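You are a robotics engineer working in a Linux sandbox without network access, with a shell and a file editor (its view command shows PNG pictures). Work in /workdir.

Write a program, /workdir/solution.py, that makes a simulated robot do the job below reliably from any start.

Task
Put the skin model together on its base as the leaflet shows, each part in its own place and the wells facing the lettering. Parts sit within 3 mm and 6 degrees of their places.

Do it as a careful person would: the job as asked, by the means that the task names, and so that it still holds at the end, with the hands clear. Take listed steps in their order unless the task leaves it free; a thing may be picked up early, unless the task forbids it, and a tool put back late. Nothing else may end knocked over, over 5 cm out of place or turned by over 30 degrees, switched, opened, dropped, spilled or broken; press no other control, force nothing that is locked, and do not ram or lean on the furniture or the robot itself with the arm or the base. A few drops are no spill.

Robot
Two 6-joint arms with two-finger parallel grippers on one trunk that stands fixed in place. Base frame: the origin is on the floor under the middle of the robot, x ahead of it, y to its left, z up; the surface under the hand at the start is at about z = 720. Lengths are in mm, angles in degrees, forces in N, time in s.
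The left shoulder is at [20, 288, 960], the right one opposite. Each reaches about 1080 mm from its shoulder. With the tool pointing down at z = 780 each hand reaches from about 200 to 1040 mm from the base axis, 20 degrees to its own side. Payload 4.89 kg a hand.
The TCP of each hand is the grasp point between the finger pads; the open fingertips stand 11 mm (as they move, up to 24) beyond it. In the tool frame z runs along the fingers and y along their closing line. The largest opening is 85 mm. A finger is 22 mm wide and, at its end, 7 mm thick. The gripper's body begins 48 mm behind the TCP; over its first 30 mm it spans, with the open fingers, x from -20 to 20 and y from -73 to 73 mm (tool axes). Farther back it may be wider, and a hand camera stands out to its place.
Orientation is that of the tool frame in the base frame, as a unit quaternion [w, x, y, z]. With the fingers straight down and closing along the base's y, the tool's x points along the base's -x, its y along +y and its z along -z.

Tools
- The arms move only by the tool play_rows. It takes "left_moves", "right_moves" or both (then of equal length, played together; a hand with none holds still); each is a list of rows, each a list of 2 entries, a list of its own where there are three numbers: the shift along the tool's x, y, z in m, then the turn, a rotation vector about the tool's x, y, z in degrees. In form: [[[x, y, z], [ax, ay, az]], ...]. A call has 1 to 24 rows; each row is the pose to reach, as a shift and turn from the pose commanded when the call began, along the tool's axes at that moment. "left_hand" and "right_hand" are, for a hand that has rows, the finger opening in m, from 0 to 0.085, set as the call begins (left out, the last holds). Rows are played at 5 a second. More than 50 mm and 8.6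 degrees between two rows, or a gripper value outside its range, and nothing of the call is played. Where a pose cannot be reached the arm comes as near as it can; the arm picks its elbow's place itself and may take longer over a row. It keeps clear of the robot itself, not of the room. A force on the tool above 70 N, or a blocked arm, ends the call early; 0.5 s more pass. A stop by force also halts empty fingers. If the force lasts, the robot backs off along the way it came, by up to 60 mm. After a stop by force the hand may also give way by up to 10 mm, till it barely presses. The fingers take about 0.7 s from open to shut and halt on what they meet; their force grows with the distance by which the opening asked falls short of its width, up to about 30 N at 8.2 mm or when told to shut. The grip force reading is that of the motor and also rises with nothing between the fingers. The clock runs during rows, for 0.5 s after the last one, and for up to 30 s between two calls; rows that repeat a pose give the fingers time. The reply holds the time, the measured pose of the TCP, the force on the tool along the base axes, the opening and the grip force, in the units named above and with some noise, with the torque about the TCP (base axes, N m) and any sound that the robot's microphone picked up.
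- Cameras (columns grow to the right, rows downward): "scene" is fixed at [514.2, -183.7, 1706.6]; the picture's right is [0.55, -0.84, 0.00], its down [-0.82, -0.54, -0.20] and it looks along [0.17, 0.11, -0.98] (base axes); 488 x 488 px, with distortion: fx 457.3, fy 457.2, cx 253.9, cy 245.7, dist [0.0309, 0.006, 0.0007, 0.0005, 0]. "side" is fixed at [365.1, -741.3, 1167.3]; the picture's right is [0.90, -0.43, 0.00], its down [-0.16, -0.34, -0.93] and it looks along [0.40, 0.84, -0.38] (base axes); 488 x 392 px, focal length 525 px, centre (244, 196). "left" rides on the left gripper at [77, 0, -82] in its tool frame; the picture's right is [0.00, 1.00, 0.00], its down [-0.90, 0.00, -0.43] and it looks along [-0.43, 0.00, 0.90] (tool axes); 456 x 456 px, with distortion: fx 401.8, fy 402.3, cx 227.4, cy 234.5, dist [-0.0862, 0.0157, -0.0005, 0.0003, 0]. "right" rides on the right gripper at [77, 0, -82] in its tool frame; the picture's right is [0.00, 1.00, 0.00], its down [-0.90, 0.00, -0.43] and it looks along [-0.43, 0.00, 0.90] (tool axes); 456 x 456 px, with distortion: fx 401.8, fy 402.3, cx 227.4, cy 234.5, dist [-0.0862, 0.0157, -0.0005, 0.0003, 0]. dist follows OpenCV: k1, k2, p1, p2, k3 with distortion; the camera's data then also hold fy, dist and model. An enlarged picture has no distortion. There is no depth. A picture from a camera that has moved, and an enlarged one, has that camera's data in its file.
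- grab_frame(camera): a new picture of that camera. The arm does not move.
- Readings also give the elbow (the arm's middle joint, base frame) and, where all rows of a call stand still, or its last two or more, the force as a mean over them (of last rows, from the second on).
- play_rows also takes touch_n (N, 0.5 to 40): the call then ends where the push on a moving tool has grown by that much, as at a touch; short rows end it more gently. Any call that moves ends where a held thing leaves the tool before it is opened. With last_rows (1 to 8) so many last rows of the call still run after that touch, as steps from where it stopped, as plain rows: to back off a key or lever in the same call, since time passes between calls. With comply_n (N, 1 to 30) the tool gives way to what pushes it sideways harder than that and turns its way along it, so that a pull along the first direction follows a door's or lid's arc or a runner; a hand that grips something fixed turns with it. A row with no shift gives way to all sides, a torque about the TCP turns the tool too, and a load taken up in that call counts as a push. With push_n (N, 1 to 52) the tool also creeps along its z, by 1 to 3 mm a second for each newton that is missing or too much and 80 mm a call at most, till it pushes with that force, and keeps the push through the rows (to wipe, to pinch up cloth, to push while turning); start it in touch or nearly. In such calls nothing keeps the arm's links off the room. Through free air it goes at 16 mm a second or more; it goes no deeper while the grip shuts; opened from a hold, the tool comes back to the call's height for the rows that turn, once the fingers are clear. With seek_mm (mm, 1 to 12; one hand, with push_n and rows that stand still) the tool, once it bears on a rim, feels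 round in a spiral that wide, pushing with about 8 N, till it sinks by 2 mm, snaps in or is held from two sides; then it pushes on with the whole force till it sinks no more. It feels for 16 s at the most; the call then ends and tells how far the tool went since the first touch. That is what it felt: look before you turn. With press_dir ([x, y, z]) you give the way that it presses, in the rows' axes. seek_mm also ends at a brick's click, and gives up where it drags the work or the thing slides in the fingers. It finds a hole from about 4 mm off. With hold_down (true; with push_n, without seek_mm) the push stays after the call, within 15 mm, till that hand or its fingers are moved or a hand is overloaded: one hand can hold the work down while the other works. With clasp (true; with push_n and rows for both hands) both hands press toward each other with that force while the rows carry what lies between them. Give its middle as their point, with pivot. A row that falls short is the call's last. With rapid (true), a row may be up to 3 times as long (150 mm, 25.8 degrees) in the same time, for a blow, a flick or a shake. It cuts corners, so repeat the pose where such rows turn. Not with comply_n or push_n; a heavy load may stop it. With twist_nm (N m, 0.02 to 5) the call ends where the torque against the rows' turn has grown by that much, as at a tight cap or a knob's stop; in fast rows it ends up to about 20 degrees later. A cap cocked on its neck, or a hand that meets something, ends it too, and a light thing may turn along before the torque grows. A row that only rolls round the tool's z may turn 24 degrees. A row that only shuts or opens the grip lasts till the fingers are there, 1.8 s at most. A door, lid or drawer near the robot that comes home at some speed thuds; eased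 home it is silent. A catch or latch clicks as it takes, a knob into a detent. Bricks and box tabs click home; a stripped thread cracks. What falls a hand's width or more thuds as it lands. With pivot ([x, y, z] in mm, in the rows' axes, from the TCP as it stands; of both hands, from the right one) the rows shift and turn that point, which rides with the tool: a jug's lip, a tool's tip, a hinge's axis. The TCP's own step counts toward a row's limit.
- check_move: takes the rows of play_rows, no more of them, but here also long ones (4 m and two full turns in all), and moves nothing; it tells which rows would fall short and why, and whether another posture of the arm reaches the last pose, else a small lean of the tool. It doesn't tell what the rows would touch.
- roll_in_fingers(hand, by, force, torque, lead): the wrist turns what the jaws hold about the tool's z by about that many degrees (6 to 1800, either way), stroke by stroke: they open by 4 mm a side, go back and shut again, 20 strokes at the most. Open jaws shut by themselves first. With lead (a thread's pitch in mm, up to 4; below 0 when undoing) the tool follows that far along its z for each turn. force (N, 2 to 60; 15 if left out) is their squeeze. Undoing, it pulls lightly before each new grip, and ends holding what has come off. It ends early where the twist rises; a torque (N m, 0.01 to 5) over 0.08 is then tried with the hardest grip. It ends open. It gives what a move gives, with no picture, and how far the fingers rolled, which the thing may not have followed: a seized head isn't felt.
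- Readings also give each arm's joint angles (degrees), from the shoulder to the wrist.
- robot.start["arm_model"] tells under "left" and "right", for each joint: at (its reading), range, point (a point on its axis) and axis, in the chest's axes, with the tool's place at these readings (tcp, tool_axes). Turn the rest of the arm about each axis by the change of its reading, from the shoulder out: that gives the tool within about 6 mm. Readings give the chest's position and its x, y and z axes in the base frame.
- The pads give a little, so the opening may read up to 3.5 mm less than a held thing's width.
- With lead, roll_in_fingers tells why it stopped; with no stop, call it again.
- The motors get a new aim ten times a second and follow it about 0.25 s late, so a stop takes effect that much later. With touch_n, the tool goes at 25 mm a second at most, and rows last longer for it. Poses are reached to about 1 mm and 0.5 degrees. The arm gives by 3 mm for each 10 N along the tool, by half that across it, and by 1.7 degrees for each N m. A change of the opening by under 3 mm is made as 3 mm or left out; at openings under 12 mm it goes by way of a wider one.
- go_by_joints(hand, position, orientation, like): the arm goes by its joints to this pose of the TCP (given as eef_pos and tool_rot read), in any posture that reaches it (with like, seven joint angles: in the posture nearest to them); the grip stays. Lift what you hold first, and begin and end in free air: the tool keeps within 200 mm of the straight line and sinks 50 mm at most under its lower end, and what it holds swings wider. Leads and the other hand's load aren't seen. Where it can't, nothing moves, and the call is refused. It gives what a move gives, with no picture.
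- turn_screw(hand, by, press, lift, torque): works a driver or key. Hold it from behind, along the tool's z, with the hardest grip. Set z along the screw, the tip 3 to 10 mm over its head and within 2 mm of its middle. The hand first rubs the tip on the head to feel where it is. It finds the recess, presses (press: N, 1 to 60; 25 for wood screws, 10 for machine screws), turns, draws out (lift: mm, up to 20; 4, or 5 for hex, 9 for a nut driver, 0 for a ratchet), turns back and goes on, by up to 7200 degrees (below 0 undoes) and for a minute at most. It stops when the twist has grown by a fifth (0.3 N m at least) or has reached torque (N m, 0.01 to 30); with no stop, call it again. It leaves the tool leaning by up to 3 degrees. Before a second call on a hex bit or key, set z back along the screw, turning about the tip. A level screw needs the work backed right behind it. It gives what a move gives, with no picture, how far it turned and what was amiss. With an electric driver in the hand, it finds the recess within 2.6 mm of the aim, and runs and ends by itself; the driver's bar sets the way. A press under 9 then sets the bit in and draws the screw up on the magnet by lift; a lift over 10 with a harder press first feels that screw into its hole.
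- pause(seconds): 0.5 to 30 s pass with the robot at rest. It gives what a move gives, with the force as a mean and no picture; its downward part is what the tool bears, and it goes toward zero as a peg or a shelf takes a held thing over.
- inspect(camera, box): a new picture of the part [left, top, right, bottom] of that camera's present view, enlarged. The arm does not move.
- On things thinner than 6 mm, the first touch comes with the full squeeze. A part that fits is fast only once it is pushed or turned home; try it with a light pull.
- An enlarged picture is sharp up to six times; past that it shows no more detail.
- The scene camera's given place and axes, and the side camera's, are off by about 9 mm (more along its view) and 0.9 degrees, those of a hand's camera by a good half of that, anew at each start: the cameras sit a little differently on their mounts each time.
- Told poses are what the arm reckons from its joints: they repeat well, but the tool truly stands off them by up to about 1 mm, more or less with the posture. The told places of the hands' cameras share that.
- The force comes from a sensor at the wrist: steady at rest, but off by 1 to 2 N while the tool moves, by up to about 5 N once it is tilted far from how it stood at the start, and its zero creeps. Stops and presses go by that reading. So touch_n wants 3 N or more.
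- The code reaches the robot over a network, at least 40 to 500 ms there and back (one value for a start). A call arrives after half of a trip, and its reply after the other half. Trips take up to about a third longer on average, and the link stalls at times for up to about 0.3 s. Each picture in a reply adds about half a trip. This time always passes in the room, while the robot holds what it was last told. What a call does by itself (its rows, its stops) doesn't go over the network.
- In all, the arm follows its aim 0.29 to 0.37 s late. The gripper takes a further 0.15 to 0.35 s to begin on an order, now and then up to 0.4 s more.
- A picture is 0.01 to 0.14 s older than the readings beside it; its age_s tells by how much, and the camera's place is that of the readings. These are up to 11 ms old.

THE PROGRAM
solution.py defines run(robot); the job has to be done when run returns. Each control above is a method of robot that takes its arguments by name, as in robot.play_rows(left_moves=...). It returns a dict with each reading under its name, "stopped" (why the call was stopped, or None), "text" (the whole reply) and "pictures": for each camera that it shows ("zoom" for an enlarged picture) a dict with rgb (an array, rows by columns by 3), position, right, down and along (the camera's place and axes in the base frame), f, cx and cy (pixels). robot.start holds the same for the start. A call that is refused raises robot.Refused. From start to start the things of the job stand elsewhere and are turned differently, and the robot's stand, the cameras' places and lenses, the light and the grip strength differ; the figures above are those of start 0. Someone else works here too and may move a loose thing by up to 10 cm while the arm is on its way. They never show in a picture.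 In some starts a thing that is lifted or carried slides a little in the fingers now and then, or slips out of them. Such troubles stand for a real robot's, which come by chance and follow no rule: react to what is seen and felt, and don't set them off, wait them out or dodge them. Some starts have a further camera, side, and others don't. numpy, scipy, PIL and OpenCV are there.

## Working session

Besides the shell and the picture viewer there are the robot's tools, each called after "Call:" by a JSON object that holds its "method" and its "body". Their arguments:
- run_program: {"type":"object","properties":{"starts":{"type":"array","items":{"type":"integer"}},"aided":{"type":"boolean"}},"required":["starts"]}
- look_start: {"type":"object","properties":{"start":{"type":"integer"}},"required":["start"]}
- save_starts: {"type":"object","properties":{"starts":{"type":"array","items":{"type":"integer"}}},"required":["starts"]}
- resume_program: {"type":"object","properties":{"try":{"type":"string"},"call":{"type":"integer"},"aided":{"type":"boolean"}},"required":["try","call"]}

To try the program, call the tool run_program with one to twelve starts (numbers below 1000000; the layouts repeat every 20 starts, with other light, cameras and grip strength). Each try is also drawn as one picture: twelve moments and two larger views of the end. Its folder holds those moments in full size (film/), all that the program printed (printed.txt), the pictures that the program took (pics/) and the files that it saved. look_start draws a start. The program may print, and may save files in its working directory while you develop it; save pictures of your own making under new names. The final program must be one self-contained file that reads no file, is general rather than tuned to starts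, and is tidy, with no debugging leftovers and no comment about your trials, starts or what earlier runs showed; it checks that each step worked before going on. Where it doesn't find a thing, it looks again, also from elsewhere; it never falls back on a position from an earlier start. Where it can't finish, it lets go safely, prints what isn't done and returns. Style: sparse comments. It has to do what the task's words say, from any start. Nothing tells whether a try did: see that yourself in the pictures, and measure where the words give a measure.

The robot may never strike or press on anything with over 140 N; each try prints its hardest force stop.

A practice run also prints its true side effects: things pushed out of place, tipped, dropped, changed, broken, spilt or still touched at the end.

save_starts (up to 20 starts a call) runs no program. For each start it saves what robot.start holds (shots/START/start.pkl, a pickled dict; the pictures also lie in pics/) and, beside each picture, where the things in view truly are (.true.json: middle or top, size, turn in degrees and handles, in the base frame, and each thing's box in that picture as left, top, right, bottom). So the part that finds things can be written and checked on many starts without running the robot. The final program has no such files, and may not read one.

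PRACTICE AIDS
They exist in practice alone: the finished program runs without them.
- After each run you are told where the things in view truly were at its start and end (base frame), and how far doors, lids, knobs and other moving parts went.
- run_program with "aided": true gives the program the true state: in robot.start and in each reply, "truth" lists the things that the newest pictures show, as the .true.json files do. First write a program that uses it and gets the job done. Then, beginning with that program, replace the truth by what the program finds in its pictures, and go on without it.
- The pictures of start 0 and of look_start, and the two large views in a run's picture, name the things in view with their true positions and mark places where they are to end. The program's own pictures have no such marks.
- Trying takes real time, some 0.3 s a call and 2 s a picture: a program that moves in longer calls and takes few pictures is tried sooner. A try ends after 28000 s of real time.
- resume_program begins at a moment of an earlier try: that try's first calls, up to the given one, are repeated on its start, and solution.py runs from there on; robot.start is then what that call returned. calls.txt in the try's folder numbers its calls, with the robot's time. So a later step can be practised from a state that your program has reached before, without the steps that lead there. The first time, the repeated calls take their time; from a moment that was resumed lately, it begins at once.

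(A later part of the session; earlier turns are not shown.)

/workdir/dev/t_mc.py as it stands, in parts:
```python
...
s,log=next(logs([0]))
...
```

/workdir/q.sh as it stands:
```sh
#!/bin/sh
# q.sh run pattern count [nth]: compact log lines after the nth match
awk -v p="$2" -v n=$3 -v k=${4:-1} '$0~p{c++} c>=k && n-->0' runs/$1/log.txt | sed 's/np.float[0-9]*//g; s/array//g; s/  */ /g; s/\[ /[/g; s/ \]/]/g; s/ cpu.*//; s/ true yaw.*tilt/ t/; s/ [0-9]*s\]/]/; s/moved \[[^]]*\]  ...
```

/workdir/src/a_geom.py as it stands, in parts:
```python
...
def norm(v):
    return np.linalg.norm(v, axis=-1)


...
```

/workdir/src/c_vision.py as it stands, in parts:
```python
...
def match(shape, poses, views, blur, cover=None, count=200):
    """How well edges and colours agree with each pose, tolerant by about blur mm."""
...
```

```bash
cd /workdir && cat src/a_geom.py dev/debug.py o.py; ls runs/023_start92 | head -20; du -sh runs; df -h /workdir | tail -1
```

```text
"""Put the skin model together on its base.

Every thing is known by its shape and found by fitting that shape to camera pictures.
Lengths are in mm, angles in degrees; a pose is a 4 x 4 matrix in the base frame.
"""
from collections import namedtuple
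from copy import copy
from functools import partial
from itertools import permutations, product, takewhile

import cv2
import numpy as np
from scipy.spatial.transform import Rotation

X, Y, Z = np.eye(3)
NONE = np.zeros(3)
NO_BOXES = np.empty((0, 5, 3))
TABLE = 720.0
BOARD_HEIGHT, BASE_HEIGHT, POST_TOP = 8.0, 22.0, 96.0
POSTS = ((12, 64), (12, -64))
WELLS = ((-22.5, 42), (-22.5, 14), (-22.5, -14), (-22.5, -42))
WELL_DEPTH = 24.0
GROOVES = (16, -16)
BOARD_AHEAD = 60.0
LEAFLET_FOOT, LEAFLET_LEAN, LEAFLET = 177.0, 25.0, (0, 30, -215, 215, 0, 300)
CLUTTER_HEIGHT, MODEL_HEIGHT = 62.0, 136.0
STEM = 4.3
OPEN = 85.0
SAG = 12.0
GIVE = 0.2
SURE, GOOD = 0.76, 0.84
TRIES = 20

# Hue, its tolerance and the least saturation.
HUES = {
    "red": (2, 13, 0.45), "blue": (215, 20, 0.4), "teal": (175, 22, 0.25), "purple": (290, 34, 0.25),
    "yellow": (51, 12, 0.35), "pink": (358, 17, 0.12), "tan": (29, 9, 0.25),
}


class Setback(Exception):
    """A step did not work; the part has to be looked for and tried again."""


# Geometry

def frame(at=NONE, turn=NONE):
    at, turn = np.broadcast_arrays(np.asarray(at, float), np.asarray(turn, float))
    pose = np.zeros(at.shape[:-1] + (4, 4))
    pose[..., :3, :3] = Rotation.from_rotvec(np.radians(turn)).as_matrix()
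    pose[..., :3, 3] = at
    pose[..., 3, 3] = 1
    return pose


def from_axes(at, x, y, z):
    return frame(at, turn_of(np.column_stack([x, y, z])))


def turn_of(pose):
    return Rotation.from_matrix(pose[..., :3, :3]).as_rotvec(degrees=True)


def inv(pose):
    return np.linalg.inv(pose)


def norm(v):
    return np.linalg.norm(v, axis=-1)


def unit(v):
    return v / np.maximum(norm(v), 1e-9)[..., None]


def angle(a, b):
    return np.degrees(np.arccos(np.clip(np.sum(a * b, axis=-1), -1, 1)))


def ramp(value, low, high):
    return np.clip((value - low) / (high - low), 0, 1)


def best_of(results):
    return max(results, key=lambda result: result[0])


def carry(pose, points):
    return np.asarray(points) @ pose[..., :3, :3].swapaxes(-1, -2) + pose[..., :3, 3]


def raised(pose, height):
    return frame(height * Z) @ pose


DOWN = frame(turn=180 * Y)


def attitude(tool):
    """Split a tool's orientation into its lean from straight down and its yaw."""
    lean = unit(np.cross(-Z, tool[..., :3, 2])) * angle(-Z, tool[..., :3, 2])[..., None]
    level = frame(turn=-lean) @ tool
    return lean, np.degrees(np.arctan2(-level[..., 0, 1], level[..., 1, 1]))


def blend(a, b, shares):
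    """Tool poses between two; the yaw never passes through the wrist's dead side."""
    (lean_a, yaw_a), (lean_b, yaw_b) = attitude(a), attitude(b)
    s = np.asarray(shares)[:, None]
    leaned = frame(a[:3, 3] + s * (b[:3, 3] - a[:3, 3]), lean_a + s * (lean_b - lean_a))
    return leaned @ frame(turn=(yaw_a + s * (yaw_b - yaw_a)) * Z) @ DOWN


def between(a, b, step):
    """Evenly spaced tool poses from one to the other, both included."""
    (lean_a, yaw_a), (lean_b, yaw_b) = attitude(a), attitude(b)
    turn = abs(yaw_b - yaw_a) + norm(lean_b - lean_a)
    return blend(a, b, np.linspace(0, 1, int(max(norm(b[:3, 3] - a[:3, 3]) / step, turn / 8.3)) + 2))


def boxes(pose, blocks):
    """Blocks (x0, x1, y0, y1, z0, z1) at a pose, each as rows: three axes, centre, half size."""
    limits = np.reshape(blocks, (-1, 3, 2))
    out = np.empty((len(limits), 5, 3))
    out[:, :3] = pose[:3, :3].T
    out[:, 3] = carry(pose, limits.mean(axis=2))
    out[:, 4] = np.ptp(limits, axis=2) / 2
    return out


def corners(solid):
    signs = np.array(list(product((-1, 1), repeat=3)))
    return solid[:, None, 3] + (signs * solid[:, None, 4]) @ solid[:, :3]


def gaps(first, second):
    """Separation of each box of the first set from each of the second; negative where they overlap."""
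    a, b = np.broadcast_arrays(first[:, None], second[None])
    crossed = np.cross(a[:, :, :3, None], b[:, :, None, :3]).reshape(*a.shape[:2], 9, 3)
    crossed = np.where(norm(crossed)[..., None] > 1e-3, unit(crossed), Z)
    axes = np.concatenate([a[:, :, :3], b[:, :, :3], crossed], axis=2)
    gap = np.abs(axes @ (a[:, :, 3] - b[:, :, 3])[..., None])
    for box in (a, b):
        gap -= np.abs(axes @ box[:, :, :3].swapaxes(2, 3)) @ box[:, :, 4, :, None]
    return gap.max(axis=(2, 3))


def clearance(solid, obstacles):
    """The least gap between two sets of boxes, up to 40."""
    points, others = corners(solid).reshape(-1, 3), corners(obstacles)
    apart = np.maximum(others.min(axis=1) - points.max(axis=0), points.min(axis=0) - others.max(axis=1))
    return gaps(solid, obstacles[apart.max(axis=1) < 40]).min(initial=40)


def first_hit(eye, points, solid, shrink=0.0):
    """The share of the way from the eye to each point at which a box is met, or infinity."""
    start = np.einsum("bij,bj->bi", solid[:, :3], eye - solid[:, 3])
    way = np.einsum("bij,nj->nbi", solid[:, :3], points - eye) + 1e-9
    half = solid[:, 4] - shrink
    one, two = (-half - start) / way, (half - start) / way
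    enter, leave = np.minimum(one, two).max(axis=2), np.maximum(one, two).min(axis=2)
    return np.where((enter < leave) & (enter > 0), enter, np.inf).min(axis=1, initial=np.inf)


def finger_length(width):
    return np.sqrt(57 ** 2 - ((width - 12) / 2) ** 2) - 32.7


def finger_blocks(width):
    tip, face = finger_length(width), width / 2
    finger = ((11, 0, 7.5, 0, 38), (7.5, 7.5, 13.5, 6, 38), (15, 0, 31, 38, 58), (20, -8, 12, 42, 58))
    return [(-half, half, side * (face + inner), side * (face + outer), tip - far, tip - near)
            for half, inner, outer, near, far in finger for side in (1, -1)]


def palm_blocks(width):
    tip, links, knuckles = finger_length(width), min(width / 2 + 44, 74), min(width / 6 + 65, 74)
    return [(-20, 20, -links, links, tip - 75, tip - 58), (-20, 20, -knuckles, knuckles, -100, tip - 75),
            (-58, 42, -42, 42, -170, -82), (62, 108, -16, 16, -125, -78)]


def hand_blocks(width):
    return finger_blocks(width) + palm_blocks(width)




# ---- practice-only instrumentation
import pickle, sys, time, traceback, os
np.set_printoptions(precision=1, suppress=True, linewidth=200)
class _D: t = 0; n = 0; truth = {}; k = 0; out = None; pics = True; dir = '.'
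def _log(*a):
    print(f'[{_D.n} {_D.t:.0f}s]', *a, file=_D.out, flush=True)
_N = {'fat layer': 'fat layer', 'dermis': 'dermis layer', 'epidermis': 'epidermis layer', 'artery': 'model artery', 'vein': 'model vein', 'sweat gland': 'sweat gland', 'nerve ending': 'nerve ending', 'left hair': 'hair follicle', 'right hair': 'hair follicle'}
class _Rec:
    def __init__(s, robot):
        s.r = robot; s.start = robot.start; s.Refused = robot.Refused; s.f = open('calls.pkl' if _D.dir == '.' else os.devnull, 'wb'); pickle.dump([('start', {}, dict(robot.start))], s.f)
    def __getattr__(s, name):
        def call(**kw):
            r = getattr(s.r, name)(**kw); pickle.dump([(name, kw, dict(r))], s.f); _D.n += 1; _D.t = r.get('t', _D.t)
            if r.get('pictures'):
                for nm in {t['name'] for t in r.get('truth') or []}: _D.truth[nm] = [t for t in r['truth'] if t['name'] == nm]
            if name == 'play_rows' and (r['stopped'] or kw.get('touch_n', 8) != 8 or 'push_n' in kw or kw.get('left_hand', kw.get('right_hand')) in (0, 0.042)):
                h = 'left' if 'left_moves' in kw else 'right'
                _log('   play', h, r[h + '_eef_pos'], 'F', r[h + '_wrist_force'], 'w', r[h + '_width'], (r['stopped'] or '')[:70])
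            return r
        return call
def _draw(view, thing, cover):
    im = np.ascontiguousarray(view.rgb.clip(0,255).astype(np.uint8)[:, :, ::-1])
    cv2.drawContours(im, cv2.findContours(view.clear, cv2.RETR_LIST, cv2.CHAIN_APPROX_SIMPLE)[0], -1, (255, 255, 0), 1)
    pts, _, miss, w = misfit(thing, view, 0.9, cover)
    if len(pts):
        for p, m in zip(view.project(pts), miss):
            cv2.circle(im, tuple(int(v) for v in p * 8), 8, (0, 255, 0) if np.isfinite(m) else (255, 0, 255), -1, cv2.LINE_AA, 3)
    return cv2.resize(im, (456, 456))
def _err(thing):
    ts = _D.truth.get(_N.get(thing.name))
    if not ts or thing.pose is None: return ''
    t = min(ts, key=lambda t: norm(thing.middle - t['centre']))
    return f"err {thing.middle - t['centre']} true yaw {t['yaw']} tilt {t['tilt']}"
_settle = settle
def settle(thing, views, spread, cover_of, *a, **k):
    was = likeness(thing, views, cover_of(thing)) if sys._getframe(1).f_code.co_name == 'sight' else None
    before = thing.middle; score = _settle(thing, views, spread, cover_of, *a, **k)
    f = sys._getframe(1)
    while f.f_code.co_name in ('<listcomp>', '<genexpr>', 'measure'): f = f.f_back
    who = f.f_code.co_name
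    if was is not None:
        _log(f'  model {thing.name} {was:.2f} best {score:.2f} moved {thing.middle - before}')
    elif who not in ('weigh', 'locate'):
        _log(f'  {who} {thing.name} {score:.2f} at {thing.middle} moved {thing.middle - before} z-axis {np.degrees(np.arcsin(thing.pose[:2, 2].clip(-1,1)))} y-axis {np.degrees(np.arcsin(thing.pose[[0,2], 1].clip(-1,1)))}', _err(thing))
        if _D.pics: cv2.imwrite(f'{_D.dir}/o{_D.n:03d}_{who}.jpg', np.hstack([_draw(v, thing, cover_of(thing)) for v in views[:3]]))
    return score
def _wrap(cls, name, show):
    f = getattr(cls, name)
    def g(self, *a, **k):
        t = time.process_time(); r = f(self, *a, **k); m = show(self, r, *a)
        if m: _log(name, m, f'cpu {time.process_time() - t:.1f}')
        return r
    setattr(cls, name, g)
def _pl(p):
    if not p: return 'none'
    a, b = attitude(p.held @ p.grip.pose), attitude(p.goal @ p.grip.pose)
    return f'{p.cost:.1f} {p.arm.side} grip {p.grip.pose[:3, 3]} open {p.grip.opening} pick {a[0][:2]} {a[1]:.0f} place {b[0][:2]} {b[1]:.0f} at {p.goal[:3, 3]}'
_wrap(Bench, 'search', lambda s, r, p, *a: f"{p.name} {r:.2f} {None if p.pose is None else (p.middle, p.pose[2, 2].round(2))} {_err(p)}")
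_wrap(Bench, 'calibrate', lambda s, r, a: f'{r[:3, 3]} {turn_of(r)} fix {a.camera.fix[:3, 3]}')
_wrap(Job, 'plan_to_seat', lambda s, r, p, *a: len(a) == 1 and f'{p.name} {_pl(r)}')
_wrap(Job, 'plan_to_spot', lambda s, r, p, *a: f'{p.name} {_pl(r)}')
_wrap(Job, 'plan_to_shove', lambda s, r, p, *a: f'{p.name} {r and (r.arm.side, r.first[:3, 3], r.last[:3, 3], attitude(r.first))}')
_wrap(Job, 'plan_to_drag', lambda s, r, p, *a: f'{p.name} {r and (r.arm.side, r.first[:3, 3], r.last[:3, 3], attitude(r.first))}')
_wrap(Job, 'advance', lambda s, r, p, *a: f'{p.name} done={p.done} ' + (f'{p.off(p.goal)}' if p.done else ''))
_init = Setback.__init__
def _sb(self, *a):
    _init(self, *a); _log('SETBACK', *a)
Setback.__init__ = _sb
_DROPS = []
_insert = Job.insert
def _ins(self, arm, goal):
    part = arm.load
    if part.name in _DROPS and _D.dice.random() < 0.75:
        _DROPS.remove(part.name)
        target = raised(goal, part.stages[0] + SAG + 8) @ inv(arm.in_hand)
        way = [arm.aim, *self.route(arm, target), target]
        rows = [p for leg in zip(way, way[1:]) for p in between(*leg, 25)[1:]]
        rows = rows[:_D.dice.integers(1, len(rows) + 1)]
        for i in range(0, len(rows), 20): arm.play(rows[i:i + 20])
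        _log('TEST DROP', part.name, part.middle)
        arm.load = None; arm.fingers(arm.grip.span + 8)
        raise Setback('test drop of the ' + part.name)
    if part.name in _DROPS: _DROPS.remove(part.name)
    return _insert(self, arm, goal)
Job.insert = _ins
_spot = Job.plan_to_spot
_rolled = set()
def _sp(self, part, start):
    if 'roll' in _DROPS and part.name not in _rolled and part.shape.kind == 'peg' and abs(part.pose[2, 2]) < 0.3:
        _rolled.add(part.name)
        z = unit(part.pose[:3, 2] * (X + Y)); z = z * np.sign(z[1])
        wall = boxes(from_axes(part.middle, np.cross(z, Z), z, Z), [(7, 30, -60, 60, -7, 55)])
        self.obstacles = lambda but=None: np.concatenate([Bench.obstacles(self, but), wall])
        push = self.plan_to_drag(part); del self.obstacles
        self.shove(part, push or self.plan_to_drag(part))
        raise Setback('test roll')
    return _spot(self, part, start)
Job.plan_to_spot = _sp
_run = run
def run(robot):
    _D.dice = np.random.default_rng(int(robot.start['left_eef_pos'][0] * 10))
    globals()['print'] = lambda *a, _p=print, **k: None if str(a[0]).startswith('Setback') else _p(*a, **k)
    rec = _Rec(robot); _D.out = _D.out or open('log.txt', 'w')
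    try:
        _run(rec)
    except Exception:
        _log(traceback.format_exc()); print('CRASH', traceback.format_exc()[-300:])
    finally:
        rec.f.close()
import sys,cv2,glob,numpy as np
# o.py run-folder call numbers... -> v/a.png
d=glob.glob('runs/'+sys.argv[1]+'*')[0]; tiles=[]
for n in sys.argv[2:]:
    for f in glob.glob(f'{d}/o{int(n):03d}_*.jpg'):
        im=cv2.imread(f)
        for i in range(0,im.shape[1],456):
            t=cv2.resize(im[:,i:i+456],(380,380),interpolation=cv2.INTER_AREA); cv2.putText(t,f.split('/')[-1][:-4],(3,14),0,0.5,(0,0,255),1); tiles.append(t)
c=min(4,len(tiles))
while len(tiles)%c: tiles.append(np.zeros_like(tiles[0]))
cv2.imwrite('v/a.png',np.vstack([np.hstack(tiles[i:i+c]) for i in range(0,len(tiles),c)]))
calls.txt
film.png
log.txt
o003_seek.jpg
o005_calibrate.jpg
o019_calibrate.jpg
o032_prepare.jpg
o040_seek.jpg
o043_examine.jpg
o045_examine.jpg
o048_recheck.jpg
o058_check_load.jpg
o062_check_load.jpg
o069_confirm.jpg
o072_examine.jpg
o074_examine.jpg
o077_recheck.jpg
o095_examine.jpg
o099_examine.jpg
o1021_examine.jpg
1.1G	runs
/dev/vda        252G  2.9G   79G   4% /
```

```bash
cd /workdir && ./q.sh 023_start92 "advance left hair done=True" 70
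```

```text
[407] advance left hair done=True (([0, 0, 0]), (1.3711078888274705e-19))
[411] examine right hair 0.81 at [659 -235.6 763.5] z [1.2 1.1] err [-1 -0.6 1.5] t 0
[412] search right hair 0.83 (([936.7, -184.1, 726.3]), (-0.0)) err [276.7 50.9 -35.7] t 0
[415] examine right hair 0.75 at [941.3 -182.8 723.7] z [-1.1 88.8] err [281.3 52.2 -38.3] t 0
[416] search right hair 0.82 (([658.9, -235.6, 762.7]), (1.0)) err [-1.1 -0.6 0.7] t 0
[418] examine right hair 0.74 at [941.4 -182.8 724] z [-0.6 89] err [281.4 52.2 -38] t 0
[419] search right hair 0.82 (([658.4, -236 , 763.4]), (1.0)) err [-1.6 -1 1.4] t 0
[422] examine right hair 0.69 at [935.1 -185.7 727.3] z [-6.1 83.7] err [275.1 49.3 -34.7] t 0
[422] examine right hair 0.69 at [936.1 -185.5 726.5] z [1.7 87.6] err [276.1 49.5 -35.5] t 0
[423] search right hair 0.81 (([659.3, -235.2, 762.1]), (1.0)) err [-0.7 -0.2 0.1] t 0
[423] SETBACK the right hair is not where it was seen
[430] search right hair 0.53 (([675.2, -115.6, 760.7]), (0.88)) err [15.2 119.4 -1.3] t 0
[433] search right hair 0.63 (([1037.1, -90 , 748.3]), (0.86)) err [355.1 -122 -73.7] t 0
[435] search right hair 0.56 (([972.4, -157.8, 751.9]), (0.86)) err [312.4 77.2 -10.1] t 0
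[442] search right hair 0.60 (([1012.6, -166.4, 754.3]), (0.85)) err [352.6 68.6 -7.7] t 0
[444] search right hair 0.55 (([654.7, -165.8, 759.8]), (0.87)) err [-5.3 69.2 -2.2] t 0
[446] search right hair 0.45 (([740.7, -63.4, 787.4]), (0.87)) err [58.7 -95.4 -34.6] t 0
[448] search right hair 0.49 (([1035.6, -89.9, 737.5]), (0.85)) err [353.6 -121.9 -84.5] t 0
[450] search right hair 0.36 (([606.8, 174.9, 734.6]), (0.0)) err [-75.2 142.9 -87.4] t 0
[452] search right hair 0.62 (([596 , -119.7, 743.7]), (0.68)) err [-64 115.3 -18.3] t 0
[455] search right hair 0.86 (([941.1, -100 , 725.1]), (0.02)) err [259.1 -132 -96.9] t 0
[458] examine right hair 0.58 at [939.1 -99.6 726.8] z [-1.5 -86.9] err [257.1 -131.6 -95.2] t 0
[458] examine right hair 0.59 at [950.5 -97.4 714.2] z [-12.1 -76] err [268.5 -129.4 -107.8] t 0
[459] search right hair 0.57 (([943.1, -144.5, 722.2]), (0.02)) err [283.1 90.5 -39.8] t 0
[461] examine right hair 0.43 at [941 -103.5 724.8] z [0.1 -89.2] err [259 -135.5 -97.2] t 0
[461] examine right hair 0.54 at [943.5 -105.6 711.4] z [2.6 -73.6] err [261.5 -137.6 -110.6] t 0
[462] search right hair 0.60 (([941.4, -202.7, 751.1]), (0.86)) err [281.4 32.3 -10.9] t 0
[462] SETBACK the right hair is not where it was seen
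[469] search right hair 0.42 (([704.1, -112 , 761.1]), (0.86)) err [44.1 123 -0.9] t 0
[472] search right hair 0.57 (([940.1, -169.3, 725.1]), (-0.17)) err [280.1 65.7 -36.9] t 0
[474] search right hair 0.59 (([944.6, -228.7, 752.8]), (0.87)) err [284.6 6.3 -9.2] t 0
[481] search right hair 0.63 (([1010.5, -165.7, 757.9]), (0.84)) err [350.5 69.3 -4.1] t 0
[483] search right hair 0.55 (([1021.5, -146.4, 759.3]), (0.86)) err [361.5 88.6 -2.7] t 0
[485] search right hair 0.57 (([1003.3, -91.9, 754.3]), (0.86)) err [321.3 -123.9 -67.7] t 0
[487] search right hair 0.38 (([1010.2, 104.3, 752.7]), (0.86)) err [328.2 72.3 -69.3] t 0
[489] search right hair 0.35 (([607.3, 173.8, 734.6]), (0.0)) err [-74.7 141.8 -87.4] t 0
[491] search right hair 0.63 (([590.8, -107.9, 752.1]), (0.78)) err [-69.2 127.1 -9.9] t 0
[494] search right hair 0.74 (([940.9, -100.3, 725.3]), (0.06)) err [258.9 -132.3 -96.7] t 0
[497] examine right hair 0.60 at [940.3 -100.1 725.5] z [-4.1 -84.4] err [258.3 -132.1 -96.5] t 0
[497] examine right hair 0.66 at [950 -103.8 713] z [-12.7 -71.9] err [268 -135.8 -109] t 0
[498] search right hair 0.66 (([927.5, -161.1, 744.4]), (-0.55)) err [267.5 73.9 -17.6] t 0
[501] examine right hair 0.51 at [928.3 -162.9 744.6] z [19.6 49.6] err [268.3 72.1 -17.4] t 0
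[501] examine right hair 0.52 at [931.2 -161.8 740.6] z [17.5 52.7] err [271.2 73.2 -21.4] t 0
[502] search right hair 0.59 (([940.2, 13.2, 724.7]), (0.02)) err [258.2 -18.8 -97.3] t 0
[505] examine right hair 0.62 at [928.3 -168.6 743.2] z [21.2 49.6] err [268.3 66.4 -18.8] t 0
[505] examine right hair 0.71 at [933.5 -177.3 735.4] z [22.8 45.4] err [273.5 57.7 -26.6] t 0
[506] search right hair 0.70 (([940.1, 17.6, 726]), (0.01)) err [258.1 -14.4 -96] t 0
[508] examine right hair 0.61 at [928.6 -163.4 744.2] z [19.4 50] err [268.6 71.6 -17.8] t 0
[508] examine right hair 0.57 at [930.2 -160.3 742.2] z [19.7 48.4] err [270.2 74.7 -19.8] t 0
[509] search right hair 0.70 (([793.1, -87.2, 775]), (-0.42)) err [111.1 -119.2 -47] t 0
[509] SETBACK the right hair is not where it was seen
[516] search right hair 0.51 (([672.4, -116.2, 764.2]), (0.87)) err [12.4 118.8 2.2] t 0
[519] search right hair 0.57 (([939.2, -157.6, 726.5]), (-0.0)) err [279.2 77.4 -35.5] t 0
[521] search right hair 0.58 (([979.4, -199 , 754.9]), (1.0)) err [319.4 36 -7.1] t 0
[528] search right hair 0.60 (([1014.6, -165.6, 751.3]), (0.85)) err [354.6 69.4 -10.7] t 0
[530] search right hair 0.70 (([939.7, 81 , 724.5]), (0.0)) err [257.7 49 -97.5] t 0
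[532] search right hair 0.52 (([777.6, -187.3, 760.7]), (0.86)) err [117.6 47.7 -1.3] t 0
[534] search right hair 0.41 (([1010.4, 104 , 751.9]), (0.85)) err [328.4 72 -70.1] t 0
[536] search right hair 0.57 (([934.8, 76.3, 725.7]), (-0.01)) err [252.8 44.3 -96.3] t 0
[538] search right hair 0.61 (([591.4, -104.6, 751.5]), (0.68)) err [-68.6 130.4 -10.5] t 0
[541] search right hair 0.62 (([938.7, -98.2, 726.5]), (0.0)) err [256.7 -130.2 -95.5] t 0
[543] search right hair 0.46 (([934.2, 79.8, 730.7]), (0.44)) err [252.2 47.8 -91.3] t 0
[545] search right hair 0.55 (([981.2, -194.6, 756.5]), (0.84)) err [321.2 40.4 -5.5] t 0
[547] search right hair 0.57 (([648.2, -235.2, 772.3]), (0.98)) err [-11.8 -0.2 10.3] t 0
[549] search right hair 0.55 (([603 , -24.5, 734.9]), (-0.0)) err [-79 -56.5 -87.1] t 0
[553] examine right hair 0.62 at [941.8 79.8 723.4] z [-2 88] err [259.8 47.8 -98.6] t 0
[553] examine right hair 0.64 at [956.9 94.4 702.4] z [-15.5 67.1] err [274.9 62.4 -119.6] t 0
[554] search right hair 0.52 (([939.3, 1.9, 726.3]), (-0.0)) err [257.3 -30.1 -95.7] t 0
[557] examine right hair 0.64 at [943.4 83.2 722.4] z [-2.6 85.8] err [261.4 51.2 -99.6] t 0
[557] examine right hair 0.71 at [953.4 76.7 715.8] z [2.6 82.4] err [271.4 44.7 -106.2] t 0
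```

```bash
cd /workdir && python3 o.py 023_start92 411 415 418 422 458
```

```text
(no output)
```

View /workdir/v/a.png

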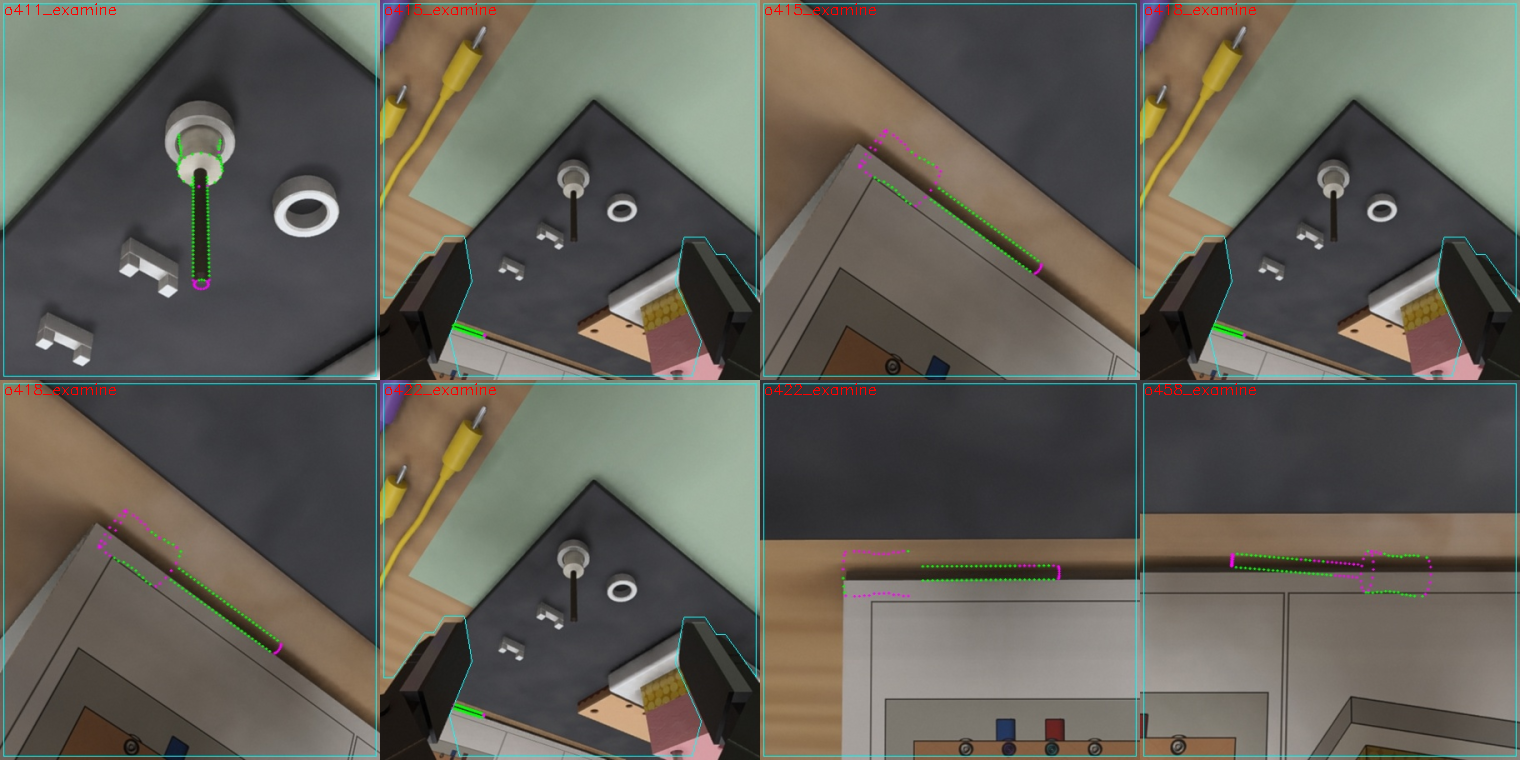

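```bash
cd /workdir && cat > dev/t_scores.py <<'E'
import re,glob,sys,numpy as np,collections
S=collections.defaultdict(list);Fa=collections.defaultdict(list)
for f in sorted(glob.glob('runs/0*/log.txt')):
    if f[5:8] < sys.argv[1]: continue
    seen={}
    for l in open(f):
        m=re.match(r'\[(\d+) \d+s\]\s+examine (.*?) (-?\d\.\d\d) at .*err \[(.*?)\] true yaw \S+ tilt (\S+)',l)
        if m:
            e=np.linalg.norm([float(v) for v in m[4].split()]); n=m[2].split()[-1] if 'hair' in m[2] else m[2]
            k=(m[1],n)
            if k not in seen or seen[k][0]<float(m[3]): seen[k]=(float(m[3]),e,f[5:16],m[1],m[5])
    for (c,n),v in seen.items(): (S if v[1]<4 else Fa)[n].append(v)
for n in S:
    s=sorted(S[n]); print(n,len(s),np.percentile([v[0] for v in s],[1,5,25,50]).round(2),[(v[0],v[2],v[3],v[4]) for v in s[:4]])
    s=sorted(Fa[n])[::-1]; print('    false',len(s),[(v[0],round(v[1]),v[2],v[3]) for v in s[:4]])
E
python3 dev/t_scores.py 019; ./q.sh 023_start80 "TEST DROP epidermis" 60
```

```text
fat layer 103 [0.89 0.96 0.98 0.98] [(0.88, '023_start98', '66', '0'), (0.89, '020_start87', '85', '90'), (0.95, '020_start80', '68', '18'), (0.96, '020_start87', '66', '180')]
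    false 4 [(0.99, 4, '023_start99', '111'), (0.98, 4, '023_start99', '109'), (0.44, 221, '023_start99', '156'), (0.24, 223, '023_start99', '159')]
artery 110 [0.7  0.82 0.94 0.96] [(0.67, '023_start98', '152', '23'), (0.7, '020_start81', '131', '0'), (0.7, '020_start91', '175', '130'), (0.7, '023_start95', '129', '0')]
    false 10 [(0.96, 5, '020_start80', '120'), (0.96, 4, '020_start80', '97'), (0.95, 7, '022_start90', '77'), (0.93, 7, '023_start98', '95')]
vein 126 [0.68 0.79 0.91 0.94] [(0.52, '023_start92', '198', '157'), (0.68, '022_start93', '162', '0'), (0.69, '020_start91', '240', '23'), (0.73, '022_start79', '181', '0')]
    false 12 [(0.95, 5, '020_start91', '170'), (0.93, 7, '020_start87', '164'), (0.9, 7, '019_start76', '99'), (0.89, 5, '020_start81', '103')]
dermis 114 [0.95 0.96 0.98 0.98] [(0.89, '020_start87', '325', '90'), (0.95, '020_start85', '208', '0'), (0.95, '019_start73', '131', '0'), (0.95, '022_start92', '168', '11')]
    false 24 [(0.74, 364, '020_start80', '251'), (0.69, 381, '020_start80', '737'), (0.69, 366, '020_start80', '418'), (0.65, 279, '020_start80', '592')]
sweat gland 274 [0.63 0.87 0.9  0.91] [(0.58, '022_start80', '678', '0'), (0.6, '022_start80', '862', '0'), (0.61, '022_start80', '540', '0'), (0.64, '022_start80', '543', '0')]
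    false 55 [(0.94, 6, '021_start88', '185'), (0.93, 9, '020_start81', '196'), (0.93, 8, '023_start99', '453'), (0.92, 5, '022_start93', '220')]
nerve ending 227 [0.81 0.87 0.9  0.93] [(0.74, '022_start89', '604', '162'), (0.76, '022_start89', '807', '162'), (0.79, '021_start77', '829', '90'), (0.85, '022_start92', '444', '0')]
    false 149 [(0.93, 5, '022_start90', '299'), (0.93, 4, '021_start88', '343'), (0.87, 17, '021_start77', '846'), (0.86, 24, '021_start77', '814')]
hair 398 [0.84 0.86 0.9  0.91] [(0.67, '021_start88', '423', '0'), (0.81, '023_start92', '411', '0'), (0.81, '023_start98', '350', '8'), (0.83, '019_start78', '330', '0')]
    false 167 [(0.96, 5, '020_start87', '583'), (0.95, 4, '021_start82', '773'), (0.94, 7, '020_start87', '552'), (0.93, 4, '021_start84', '630')]
epidermis 162 [0.87 0.9  0.93 0.96] [(0.85, '019_start73', '466', '0'), (0.87, '021_start77', '993', '0'), (0.87, '023_start80', '346', '0'), (0.88, '022_start80', '476', '0')]
    false 3 [(0.9, 278, '022_start80', '537'), (0.79, 273, '022_start80', '530'), (0.61, 285, '022_start80', '533')]
[372] TEST DROP epidermis [768.3 60.2 883.3]
[373] SETBACK test drop of the epidermis
[380] search epidermis 0.95 (([777.5, 53.6, 751.7]), (0.87)) err [-0.5 -1.4 3.7] t 30
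[382] examine epidermis 0.98 at [778 54.4 748.8] z [29.6 0.5] err [0 -0.6 0.8] t 30
[385] examine epidermis 0.99 at [778.2 54.9 748.1] z [29.5 0.4] err [0.2 -0.1 0.1] t 30
[385] advance epidermis done=False
[387] examine gland 0.91 at [683.2 3.9 812.1] z [-0.1 -0] err [0.2 -0.1 1.1] t 0
[389] examine gland 0.95 at [683.2 3.9 812.1] z [0.2 -0.1] err [0.2 -0.1 1.1] t 0
[389] advance gland done=True (([0, 0, 0]), (4.255713620615462e-18))
[392] examine nerve 0.87 at [683 -24.5 809.2] z [0.1 -0] err [-0 -0.5 1.2] t 0
[394] examine nerve 0.93 at [683.4 -24.5 808.8] z [0.4 0] err [0.4 -0.5 0.8] t 0
[394] advance nerve done=True (([0, 0, 0]), (4.255713620615462e-18))
[397] examine left hair 0.92 at [683.3 32 822.6] z [-0.1 -0] err [0.3 0 0.6] t 0
[399] examine left hair 0.93 at [682.8 32 823.1] z [-0.2 -0] err [-0.2 0 1.1] t 0
[399] advance left hair done=True (([0, 0, 0]), (4.255713620615462e-18))
[402] examine right hair 0.92 at [683.2 -52.4 822.8] z [-0.1 -0.1] err [0.2 -0.4 0.8] t 0
[404] examine right hair 0.96 at [683.1 -52.4 823] z [0.1 -0.1] err [0.1 -0.4 1] t 0
[404] advance right hair done=True (([0, 0, 0]), (4.255713620615462e-18))
[407] examine epidermis 0.98 at [778.3 55.7 748.7] z [29.4 0.4] err [0.3 0.7 0.7] t 30
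[410] examine epidermis 0.99 at [778.3 55.3 748.2] z [29.3 0.4] err [0.3 0.3 0.2] t 30
[410] plan_to_seat epidermis none
[410] plan_to_shove epidermis None
[410] plan_to_spot epidermis none
[410] plan_to_shove epidermis None
[410] plan_to_drag epidermis ('left', ([781.6, 55.3, 787.3]), ([804.6, 55.6, 789.3]), (([0, 8, -0]), (0.9369660921310015)))
[413] recheck epidermis 0.98 at [778.2 55.2 748.2] z [29.3 0.4] err [0.2 0.2 0.2] t 30
[414] play left [782.0, 55.1, 802.4] F [-0.5, -0.5, 0.8] w 0.0 
[415] play left [781.9, 55.2, 787.5] F [-0.6, 0.2, -0.3] w 0.0 
[416] play left [804.8, 55.3, 789.3] F [-1.5, -0.9, -0.3] w 0.0 
[417] advance epidermis done=False
[419] examine epidermis 0.98 at [777.9 55.4 748.7] z [29.5 0.5] err [-0.1 0.4 0.7] t 30
[421] examine epidermis 0.99 at [777.9 55 748.4] z [29.5 0.4] err [-0.1 -0 0.4] t 30
[421] plan_to_seat epidermis none
[421] plan_to_shove epidermis None
[421] plan_to_spot epidermis none
[421] plan_to_shove epidermis None
[421] plan_to_drag epidermis ('left', ([781.3, 55 , 787.5]), ([804.3, 55.3, 789.5]), (([0, 8, -0]), (0.9463625715351895)))
[424] recheck epidermis 0.98 at [778.2 55.2 748.3] z [29.4 0.4] err [0.2 0.2 0.3] t 30
[425] play left [781.2, 54.7, 801.9] F [-0.9, -0.2, 0.0] w 0.0 
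[426] play left [781.3, 54.6, 787.3] F [-0.9, -1.1, 0.2] w 0.0 
[427] play left [805.2, 55.6, 789.1] F [-0.7, -1.0, 0.0] w 0.0 
[428] advance epidermis done=False
[430] examine epidermis 0.98 at [778 55.4 748.7] z [29.5 0.5] err [-0 0.4 0.7] t 30
[432] examine epidermis 0.99 at [778.2 55.1 748.3] z [29.4 0.4] err [0.2 0.1 0.3] t 30
[432] plan_to_seat epidermis none
[432] plan_to_shove epidermis None
[432] plan_to_spot epidermis none
[432] plan_to_shove epidermis None
[432] plan_to_drag epidermis ('left', ([781.6, 55.1, 787.5]), ([804.6, 55.4, 789.5]), (([0, 8, -0]), (0.9641560837768567)))
[435] recheck epidermis 0.98 at [777.8 55.2 748.3] z [29.4 0.4] err [-0.2 0.2 0.3] t 30
[436] play left [782.0, 54.8, 802.1] F [-0.6, -0.4, 0.5] w 0.0 
[437] play left [782.0, 54.7, 787.4] F [0.6, -0.6, 0.2] w 0.0 
[438] play left [804.9, 55.5, 789.7] F [-1.0, -0.4, -1.2] w 0.0 
[439] advance epidermis done=False
[441] examine epidermis 0.98 at [778.1 54.4 748.8] z [29.5 0.4] err [0.1 -0.6 0.8] t 30
[444] examine epidermis 0.99 at [778.2 55.3 747.9] z [29.2 0.4] err [0.2 0.3 -0.1] t 30
[444] plan_to_seat epidermis none
[444] plan_to_shove epidermis None
[444] plan_to_spot epidermis none
[444] plan_to_shove epidermis None
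```

```bash
cd /workdir && ls dev; cat dev/t_dry.py; echo ------; cat dev/t_mc.py; echo -----; cat dev/t_case.py; ls runs/*/log.pkl 2>/dev/null | head -3; ls shots | head -30 | tr '\n' ' '; ls shots/0
```

```text
call.py
collect.py
debug.py
replay.py
sol021.py
t_bal.py
t_cal.py
t_case.py
t_col.py
t_dish.py
t_dry.py
t_find.py
t_mc.py
t_plan.py
t_reach.py
t_scores.py
t_search.py
t_state.py
t_track.py
troubles.py
util.py
"""Kinematic dry run with perfect sight: t_dry.py seed count"""
from util import *
import lib, types
from collections import Counter
N={'fat layer': 'fat layer', 'dermis': 'dermis layer', 'epidermis': 'epidermis layer', 'artery': 'model artery', 'vein': 'model vein', 'sweat gland': 'sweat gland', 'nerve ending': 'nerve ending'}
L=[(s,log['start'],truth(log)) for s,log in logs()]
class Fake:
    class Refused(Exception): pass
    def __init__(s,start): s.start=start; s.n=0
    def play_rows(s,**k):
        s.n+=1; arm=s.J.arms['right_moves' in k]; side=arm.side; rows=np.array(k[side+'_moves'])
        P=frame(rows[:,0]*1000,rows[:,1]); Q=np.concatenate([np.eye(4)[None],P]); d=inv(Q[:-1])@Q[1:]
        assert norm(d[:,:3,3]).max()<50 and norm(turn_of(d)).max()<8.6
        T=arm.aim@P[-1]; w=k.get(side+'_hand',arm.width/1000)*1000
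        if s.span: w=max(w,s.span)
        x,y,z,q=Rotation.from_matrix(T[:3,:3]).as_quat()
        return {side+'_tool_rot':[q,x,y,z],side+'_eef_pos':T[:3,3],side+'_width':w,side+'_wrist_force':[0,0,0],'stopped':None}
lib.likeness=lambda *a:1; lib.settle=lambda *a:1
class Dry(Job):
    def prepare(s):
        for a in s.arms: s.park(a)
    def look(s,cam,pts=None): return types.SimpleNamespace(eye=cam.aimed(cam.arm.tool).eye.copy())
    def measure(s,p,*a): return 1
    def sight(s,*a): return []
    def check_load(s,*a): pass
    def find(s,p): pass
    def take(s,p,plan):
        s.robot.span=plan.grip.span; s.steps.append('take'); Job.take(s,p,plan)
    def shove(s,p,push):
        s.robot.span=0; s.steps.append('shove'); Job.shove(s,p,push); s.land(p)
    def land(s,p):
        low=corners(boxes(p.shape.equals(p.pose)[0],p.shape.blocks))[...,2].min(); p.pose=raised(p.pose,s.floor(p.middle[None])[0]-low)
    def put_down(s,arm,goal):
        p=arm.load; Job.put_down(s,arm,goal); p.pose=goal
    def attempt(s,step,times=1):
        try: step(); return True
        except Setback as e:
            s.notes.append(str(e)); return False
def one(seed):
    rng=np.random.default_rng(seed); s,start,T=L[seed%len(L)]
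    R=Fake(start); R.span=0; J=R.J=Dry(R); J.notes=[]; J.steps=[]
    by=np.mean([t['centre'][1] for t in T if t['name'].startswith('model')])
    J.base.pose=frame((705,by,728)); J.board.pose=frame((765,by,720)); J.dish.pose=frame((700,by+435,720))
    hairs=sorted([t for t in T if t['name']=='hair follicle'],key=lambda t:t['centre'][1])
    for p in J.parts:
        t=[t for t in T if t['name']==N[p.name]][0] if p.name in N else hairs['left' in p.name]
        p.pose=frame(t['centre']+rng.normal(size=3)*(.5,.5,0),(t['yaw']+(90 if p.shape.kind=='layer' else 0))*Z)@frame(turn=t['tilt']*X)@frame(-p.shape.middle)
    was={}
    for p in J.parts:
        if rng.random()<(0 if seed<len(L) else 0.3):
            old=p.pose; c=p.middle; drop=rng.random()<0.5
            for _ in range(30):
                at=c+unit(rng.normal(size=3)*(X+Y))*rng.uniform(20,100); at[2]=J.floor(at[None])[0]
                rest=p.shape.rests()[int(drop and p.shape.kind=='peg')]
                p.pose=frame(at,(turn_of(old)[2]+(rng.uniform(0,360) if p.shape.kind=='peg' else rng.normal()*(40 if drop else 12)))*Z)@rest
                if at[2]<735 and clearance(boxes(raised(p.pose,0.5),p.shape.blocks),J.obstacles(p))>0: break
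            else: p.pose=old
        was[p.name]=p.pose
    lib.TRIES=7; t0=time.time(); J.assemble(); ok=J.attempt(J.clear_hands); m=J.missing()
    if m or J.notes or not ok:
        print(seed,'by',by,'FAIL '+m[0].name if m else 'ok',m and ((carry(was[m[0].name],m[0].shape.middle)-by*Y).round(),turn_of(was[m[0].name]).round()),dict(Counter(J.notes)),'%.0fs'%(time.time()-t0),flush=True)
    return J
if __name__=='__main__':
    a,n=int(sys.argv[1]),int(sys.argv[2]); t0=time.time()
    for seed in range(a,a+n): one(seed)
    print('done',a,n,len(L),'%.0fs'%(time.time()-t0))
------
from util import *
import os
from collections import Counter
s,log=next(logs([0]))
class R: start=log['start']
N={'fat layer': 'fat layer', 'dermis': 'dermis layer', 'epidermis': 'epidermis layer', 'artery': 'model artery', 'vein': 'model vein', 'sweat gland': 'sweat gland', 'nerve ending': 'nerve ending'}
J=Job(R); T=truth(log); rng=np.random.default_rng(1)
hairs=sorted([t for t in T if t['name']=='hair follicle'],key=lambda t:t['centre'][1])
n=int(sys.argv[1])
for k in map(int,sys.argv[2:]):
    C=Counter(); worst=0
    for trial in range(n):
        by=rng.choice([-60,40,140]); J.base.pose=frame((705,by,728)); J.board.pose=frame((765,by,720))
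        for i,p in enumerate(J.parts):
            t=[t for t in T if t['name']==N[p.name]][0] if p.name in N else hairs[i==6]
            p.pose=frame(np.array(t['centre'])+(by+10)*Y,(t['yaw']+(90 if p.shape.kind=='layer' else 0))*Z)@frame(-p.shape.middle); p.done=False
            if i<k: p.pose=p.goal; p.done=True
        p=J.parts[k]; rests=p.shape.rests()
        while 1:
            r=rng.choice({'layer':[0,0,0,3,4,5],'peg':[0,1,1,1]}.get(p.shape.kind,[0]))
            at=np.array([rng.uniform(570,900),by+rng.uniform(-280,280),0]) if trial%2 else np.array([rng.uniform(620,800),by+rng.uniform(-130,130),0])
            if os.environ.get('NEAR'): at=np.array([rng.uniform(625,800),by+rng.choice([-1,1])*rng.uniform(140,250),0])
            at[2]=J.floor(at[None])[0]
            p.pose=frame(at,rng.choice([rng.uniform(0,360),90*rng.integers(4)+rng.normal()*5])*Z)@rests[r]
            if clearance(boxes(raised(p.pose,0.5),p.shape.blocks),J.obstacles(p))>0: break
        if trial%4==0 and p.shape.axis is not None and (r or p.shape.kind=='vessel'):   # rolled against a wall
            while 1:
                p.pose=frame(at,90*rng.integers(4)*Z)@rests[r]; d=np.cross(Z,p.pose[:3,:3]@p.shape.axis)*rng.choice([-1,1]); ok=False
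                for _ in range(80):
                    if clearance(boxes(raised(p.pose,0.5),p.shape.blocks),J.obstacles(p))<0.4: break
                    p.pose=frame(d)@p.pose; ok=True
                else: ok=False
                if ok and abs(J.floor(p.middle[None])[0]-at[2])<1: break
                at=np.array([rng.uniform(570,850),by+rng.uniform(-200,200),0]); at[2]=J.floor(at[None])[0]
        st=p.pose; seq=[]
        for _ in range(5):
            t0=time.time()
            if J.plan_to_seat(p,p.pose): seq.append('seat'); break
            elif p.shape.kind=='layer' and (q:=J.plan_to_shove(p,J.plan_to_seat)): seq.append('shove'); p.pose=q.goal
            elif q:=J.plan_to_spot(p,p.pose): seq.append('spot%d'%round(q.goal[2,2])); p.pose=q.goal
            elif q:=J.plan_to_shove(p,J.plan_to_lift): seq.append('push'); p.pose=q.goal
            else: seq.append('FAIL'); break
            worst=max(worst,time.time()-t0)
        C[(int(min(r,4)),*seq)]+=1
        if seq[-1]!='seat': print('  ',p.name,r,by,(carry(st,p.shape.middle)-by*Y).round(),'axis',(st[:3,2] if p.shape.kind=='peg' else st[:3,1])[:2],seq,flush=True)
    print(p.name,dict(C),'worst %.0fs'%worst,flush=True)
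-----
from util import *
from dbg import _pl
s,log=next(logs([0]))
class R: start=log['start']
N={'fat layer': 'fat layer', 'dermis': 'dermis layer', 'epidermis': 'epidermis layer', 'artery': 'model artery', 'vein': 'model vein', 'sweat gland': 'sweat gland', 'nerve ending': 'nerve ending'}
J=Job(R); T=truth(log)
hairs=sorted([t for t in T if t['name']=='hair follicle'],key=lambda t:t['centre'][1])
def case(k,by,at,ax):
    J.base.pose=frame((705,by,728)); J.board.pose=frame((765,by,720))
    for i,p in enumerate(J.parts):
        t=[t for t in T if t['name']==N[p.name]][0] if p.name in N else hairs[i==6]
        p.pose=frame(np.array(t['centre'])+(by+10)*Y,(t['yaw']+(90 if p.shape.kind=='layer' else 0))*Z)@frame(-p.shape.middle); p.done=False
        if i<k: p.pose=p.goal; p.done=True
    p=J.parts[k]; z=unit(np.array([*ax,0.]))
    p.pose=from_axes(np.array(at)+by*Y,np.cross(Z,z),Z,z)@frame(-p.shape.middle)
    t0=time.time(); print(p.name,at,ax,'lift',_pl(J.plan_to_lift(p,p.pose)),end=' ')
    q=J.plan_to_drag(p); print('shove',q and (q.first[:3,3],q.last[:3,3],attitude(q.first)),'%.1f'%(time.time()-t0))
    return p
if __name__=='__main__':
  for c in [(4,-60,(682,210,735),(.49,.87)),(4,40,(704,-112,735),(-.92,-.39)),(4,40,(740,-50,757),(0,1)),(4,-60,(785,93,735),(.98,-.18)),
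          (6,40,(670,-55,757),(0,1)),(6,40,(636,34,735),(-.21,-.98)),(6,-60,(668,-30,757),(.16,-.99)),(4,40,(678,-190,735),(-.57,-.82))]: case(*c)
runs/009_start0/log.pkl
runs/010_start1/log.pkl
runs/010_start10/log.pkl
0 1 10 11 12 13 14 15 16 17 18 19 2 20 21 22 23 24 25 26 27 28 29 3 30 31 32 33 34 35 pics
start.pkl
```

```bash
cd /workdir && grep -n "SETBACK\|TEST DROP\|advance" runs/023_start97/log.txt | sed 's/np.float[0-9]*//g; s/array//g; s/  */ /g; s/ cpu.*//' | cut -c1-120 | head -70
```

```text
27:[56 135s] TEST DROP fat layer [766.5 -42.7 871.8]
28:[57 136s] SETBACK test drop of the fat layer
45:[93 215s] advance fat layer done=True (([0., 0., 0.]), (1.307402510329465e-17))
57:[122 271s] advance artery done=True (([0., 0., 0.]), (1.3074025103293943e-17))
64:[139 304s] TEST DROP vein [ 749.9 -259.4 805.2]
65:[140 306s] SETBACK test drop of the vein
72:[153 335s] advance vein done=False
75:[157 343s] advance artery done=True (([0., 0., 0.]), (1.3074025103293943e-17))
87:[185 396s] advance vein done=True (([0., 0., 0.]), (1.3074025103293943e-17))
105:[219 451s] advance dermis done=True (([0., 0., 0.]), (1.307402510329465e-17))
112:[234 478s] TEST DROP sweat gland [ 690.8 -347.4 839.5]
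113:[235 480s] SETBACK test drop of the sweat gland
126:[263 536s] advance sweat gland done=False
136:[286 585s] advance sweat gland done=False
148:[312 635s] advance sweat gland done=True (([0., 0., 0.]), (1.307402510329465e-17))
160:[341 690s] advance nerve ending done=True (([0., 0., 0.]), (1.307402510329465e-17))
172:[371 747s] advance left hair done=True (([0., 0., 0.]), (1.307402510329465e-17))
179:[388 779s] TEST DROP right hair [666. 91.7 915.4]
180:[389 780s] SETBACK test drop of the right hair
186:[402 805s] advance right hair done=False
189:[407 817s] advance sweat gland done=True (([0., 0., 0.]), (1.307402510329465e-17))
192:[411 825s] advance nerve ending done=True (([0., 0., 0.]), (1.307402510329465e-17))
195:[415 833s] advance left hair done=True (([0., 0., 0.]), (1.307402510329465e-17))
205:[437 880s] advance right hair done=False
217:[464 931s] advance right hair done=True (([0., 0., 0.]), (1.307402510329465e-17))
227:[478 971s] advance epidermis done=False
234:[493 1005s] TEST DROP epidermis [802.1 45.4 860.8]
235:[494 1006s] SETBACK test drop of the epidermis
239:[505 1033s] advance epidermis done=False
242:[510 1045s] advance sweat gland done=True (([0., 0., 0.]), (1.307402510329465e-17))
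245:[514 1053s] advance nerve ending done=True (([0., 0., 0.]), (1.307402510329465e-17))
248:[518 1062s] advance left hair done=True (([0., 0., 0.]), (1.307402510329465e-17))
251:[522 1070s] advance right hair done=True (([0., 0., 0.]), (1.307402510329465e-17))
266:[552 1129s] advance epidermis done=True (([0., 0., 0.]), (1.307402510329465e-17))
```

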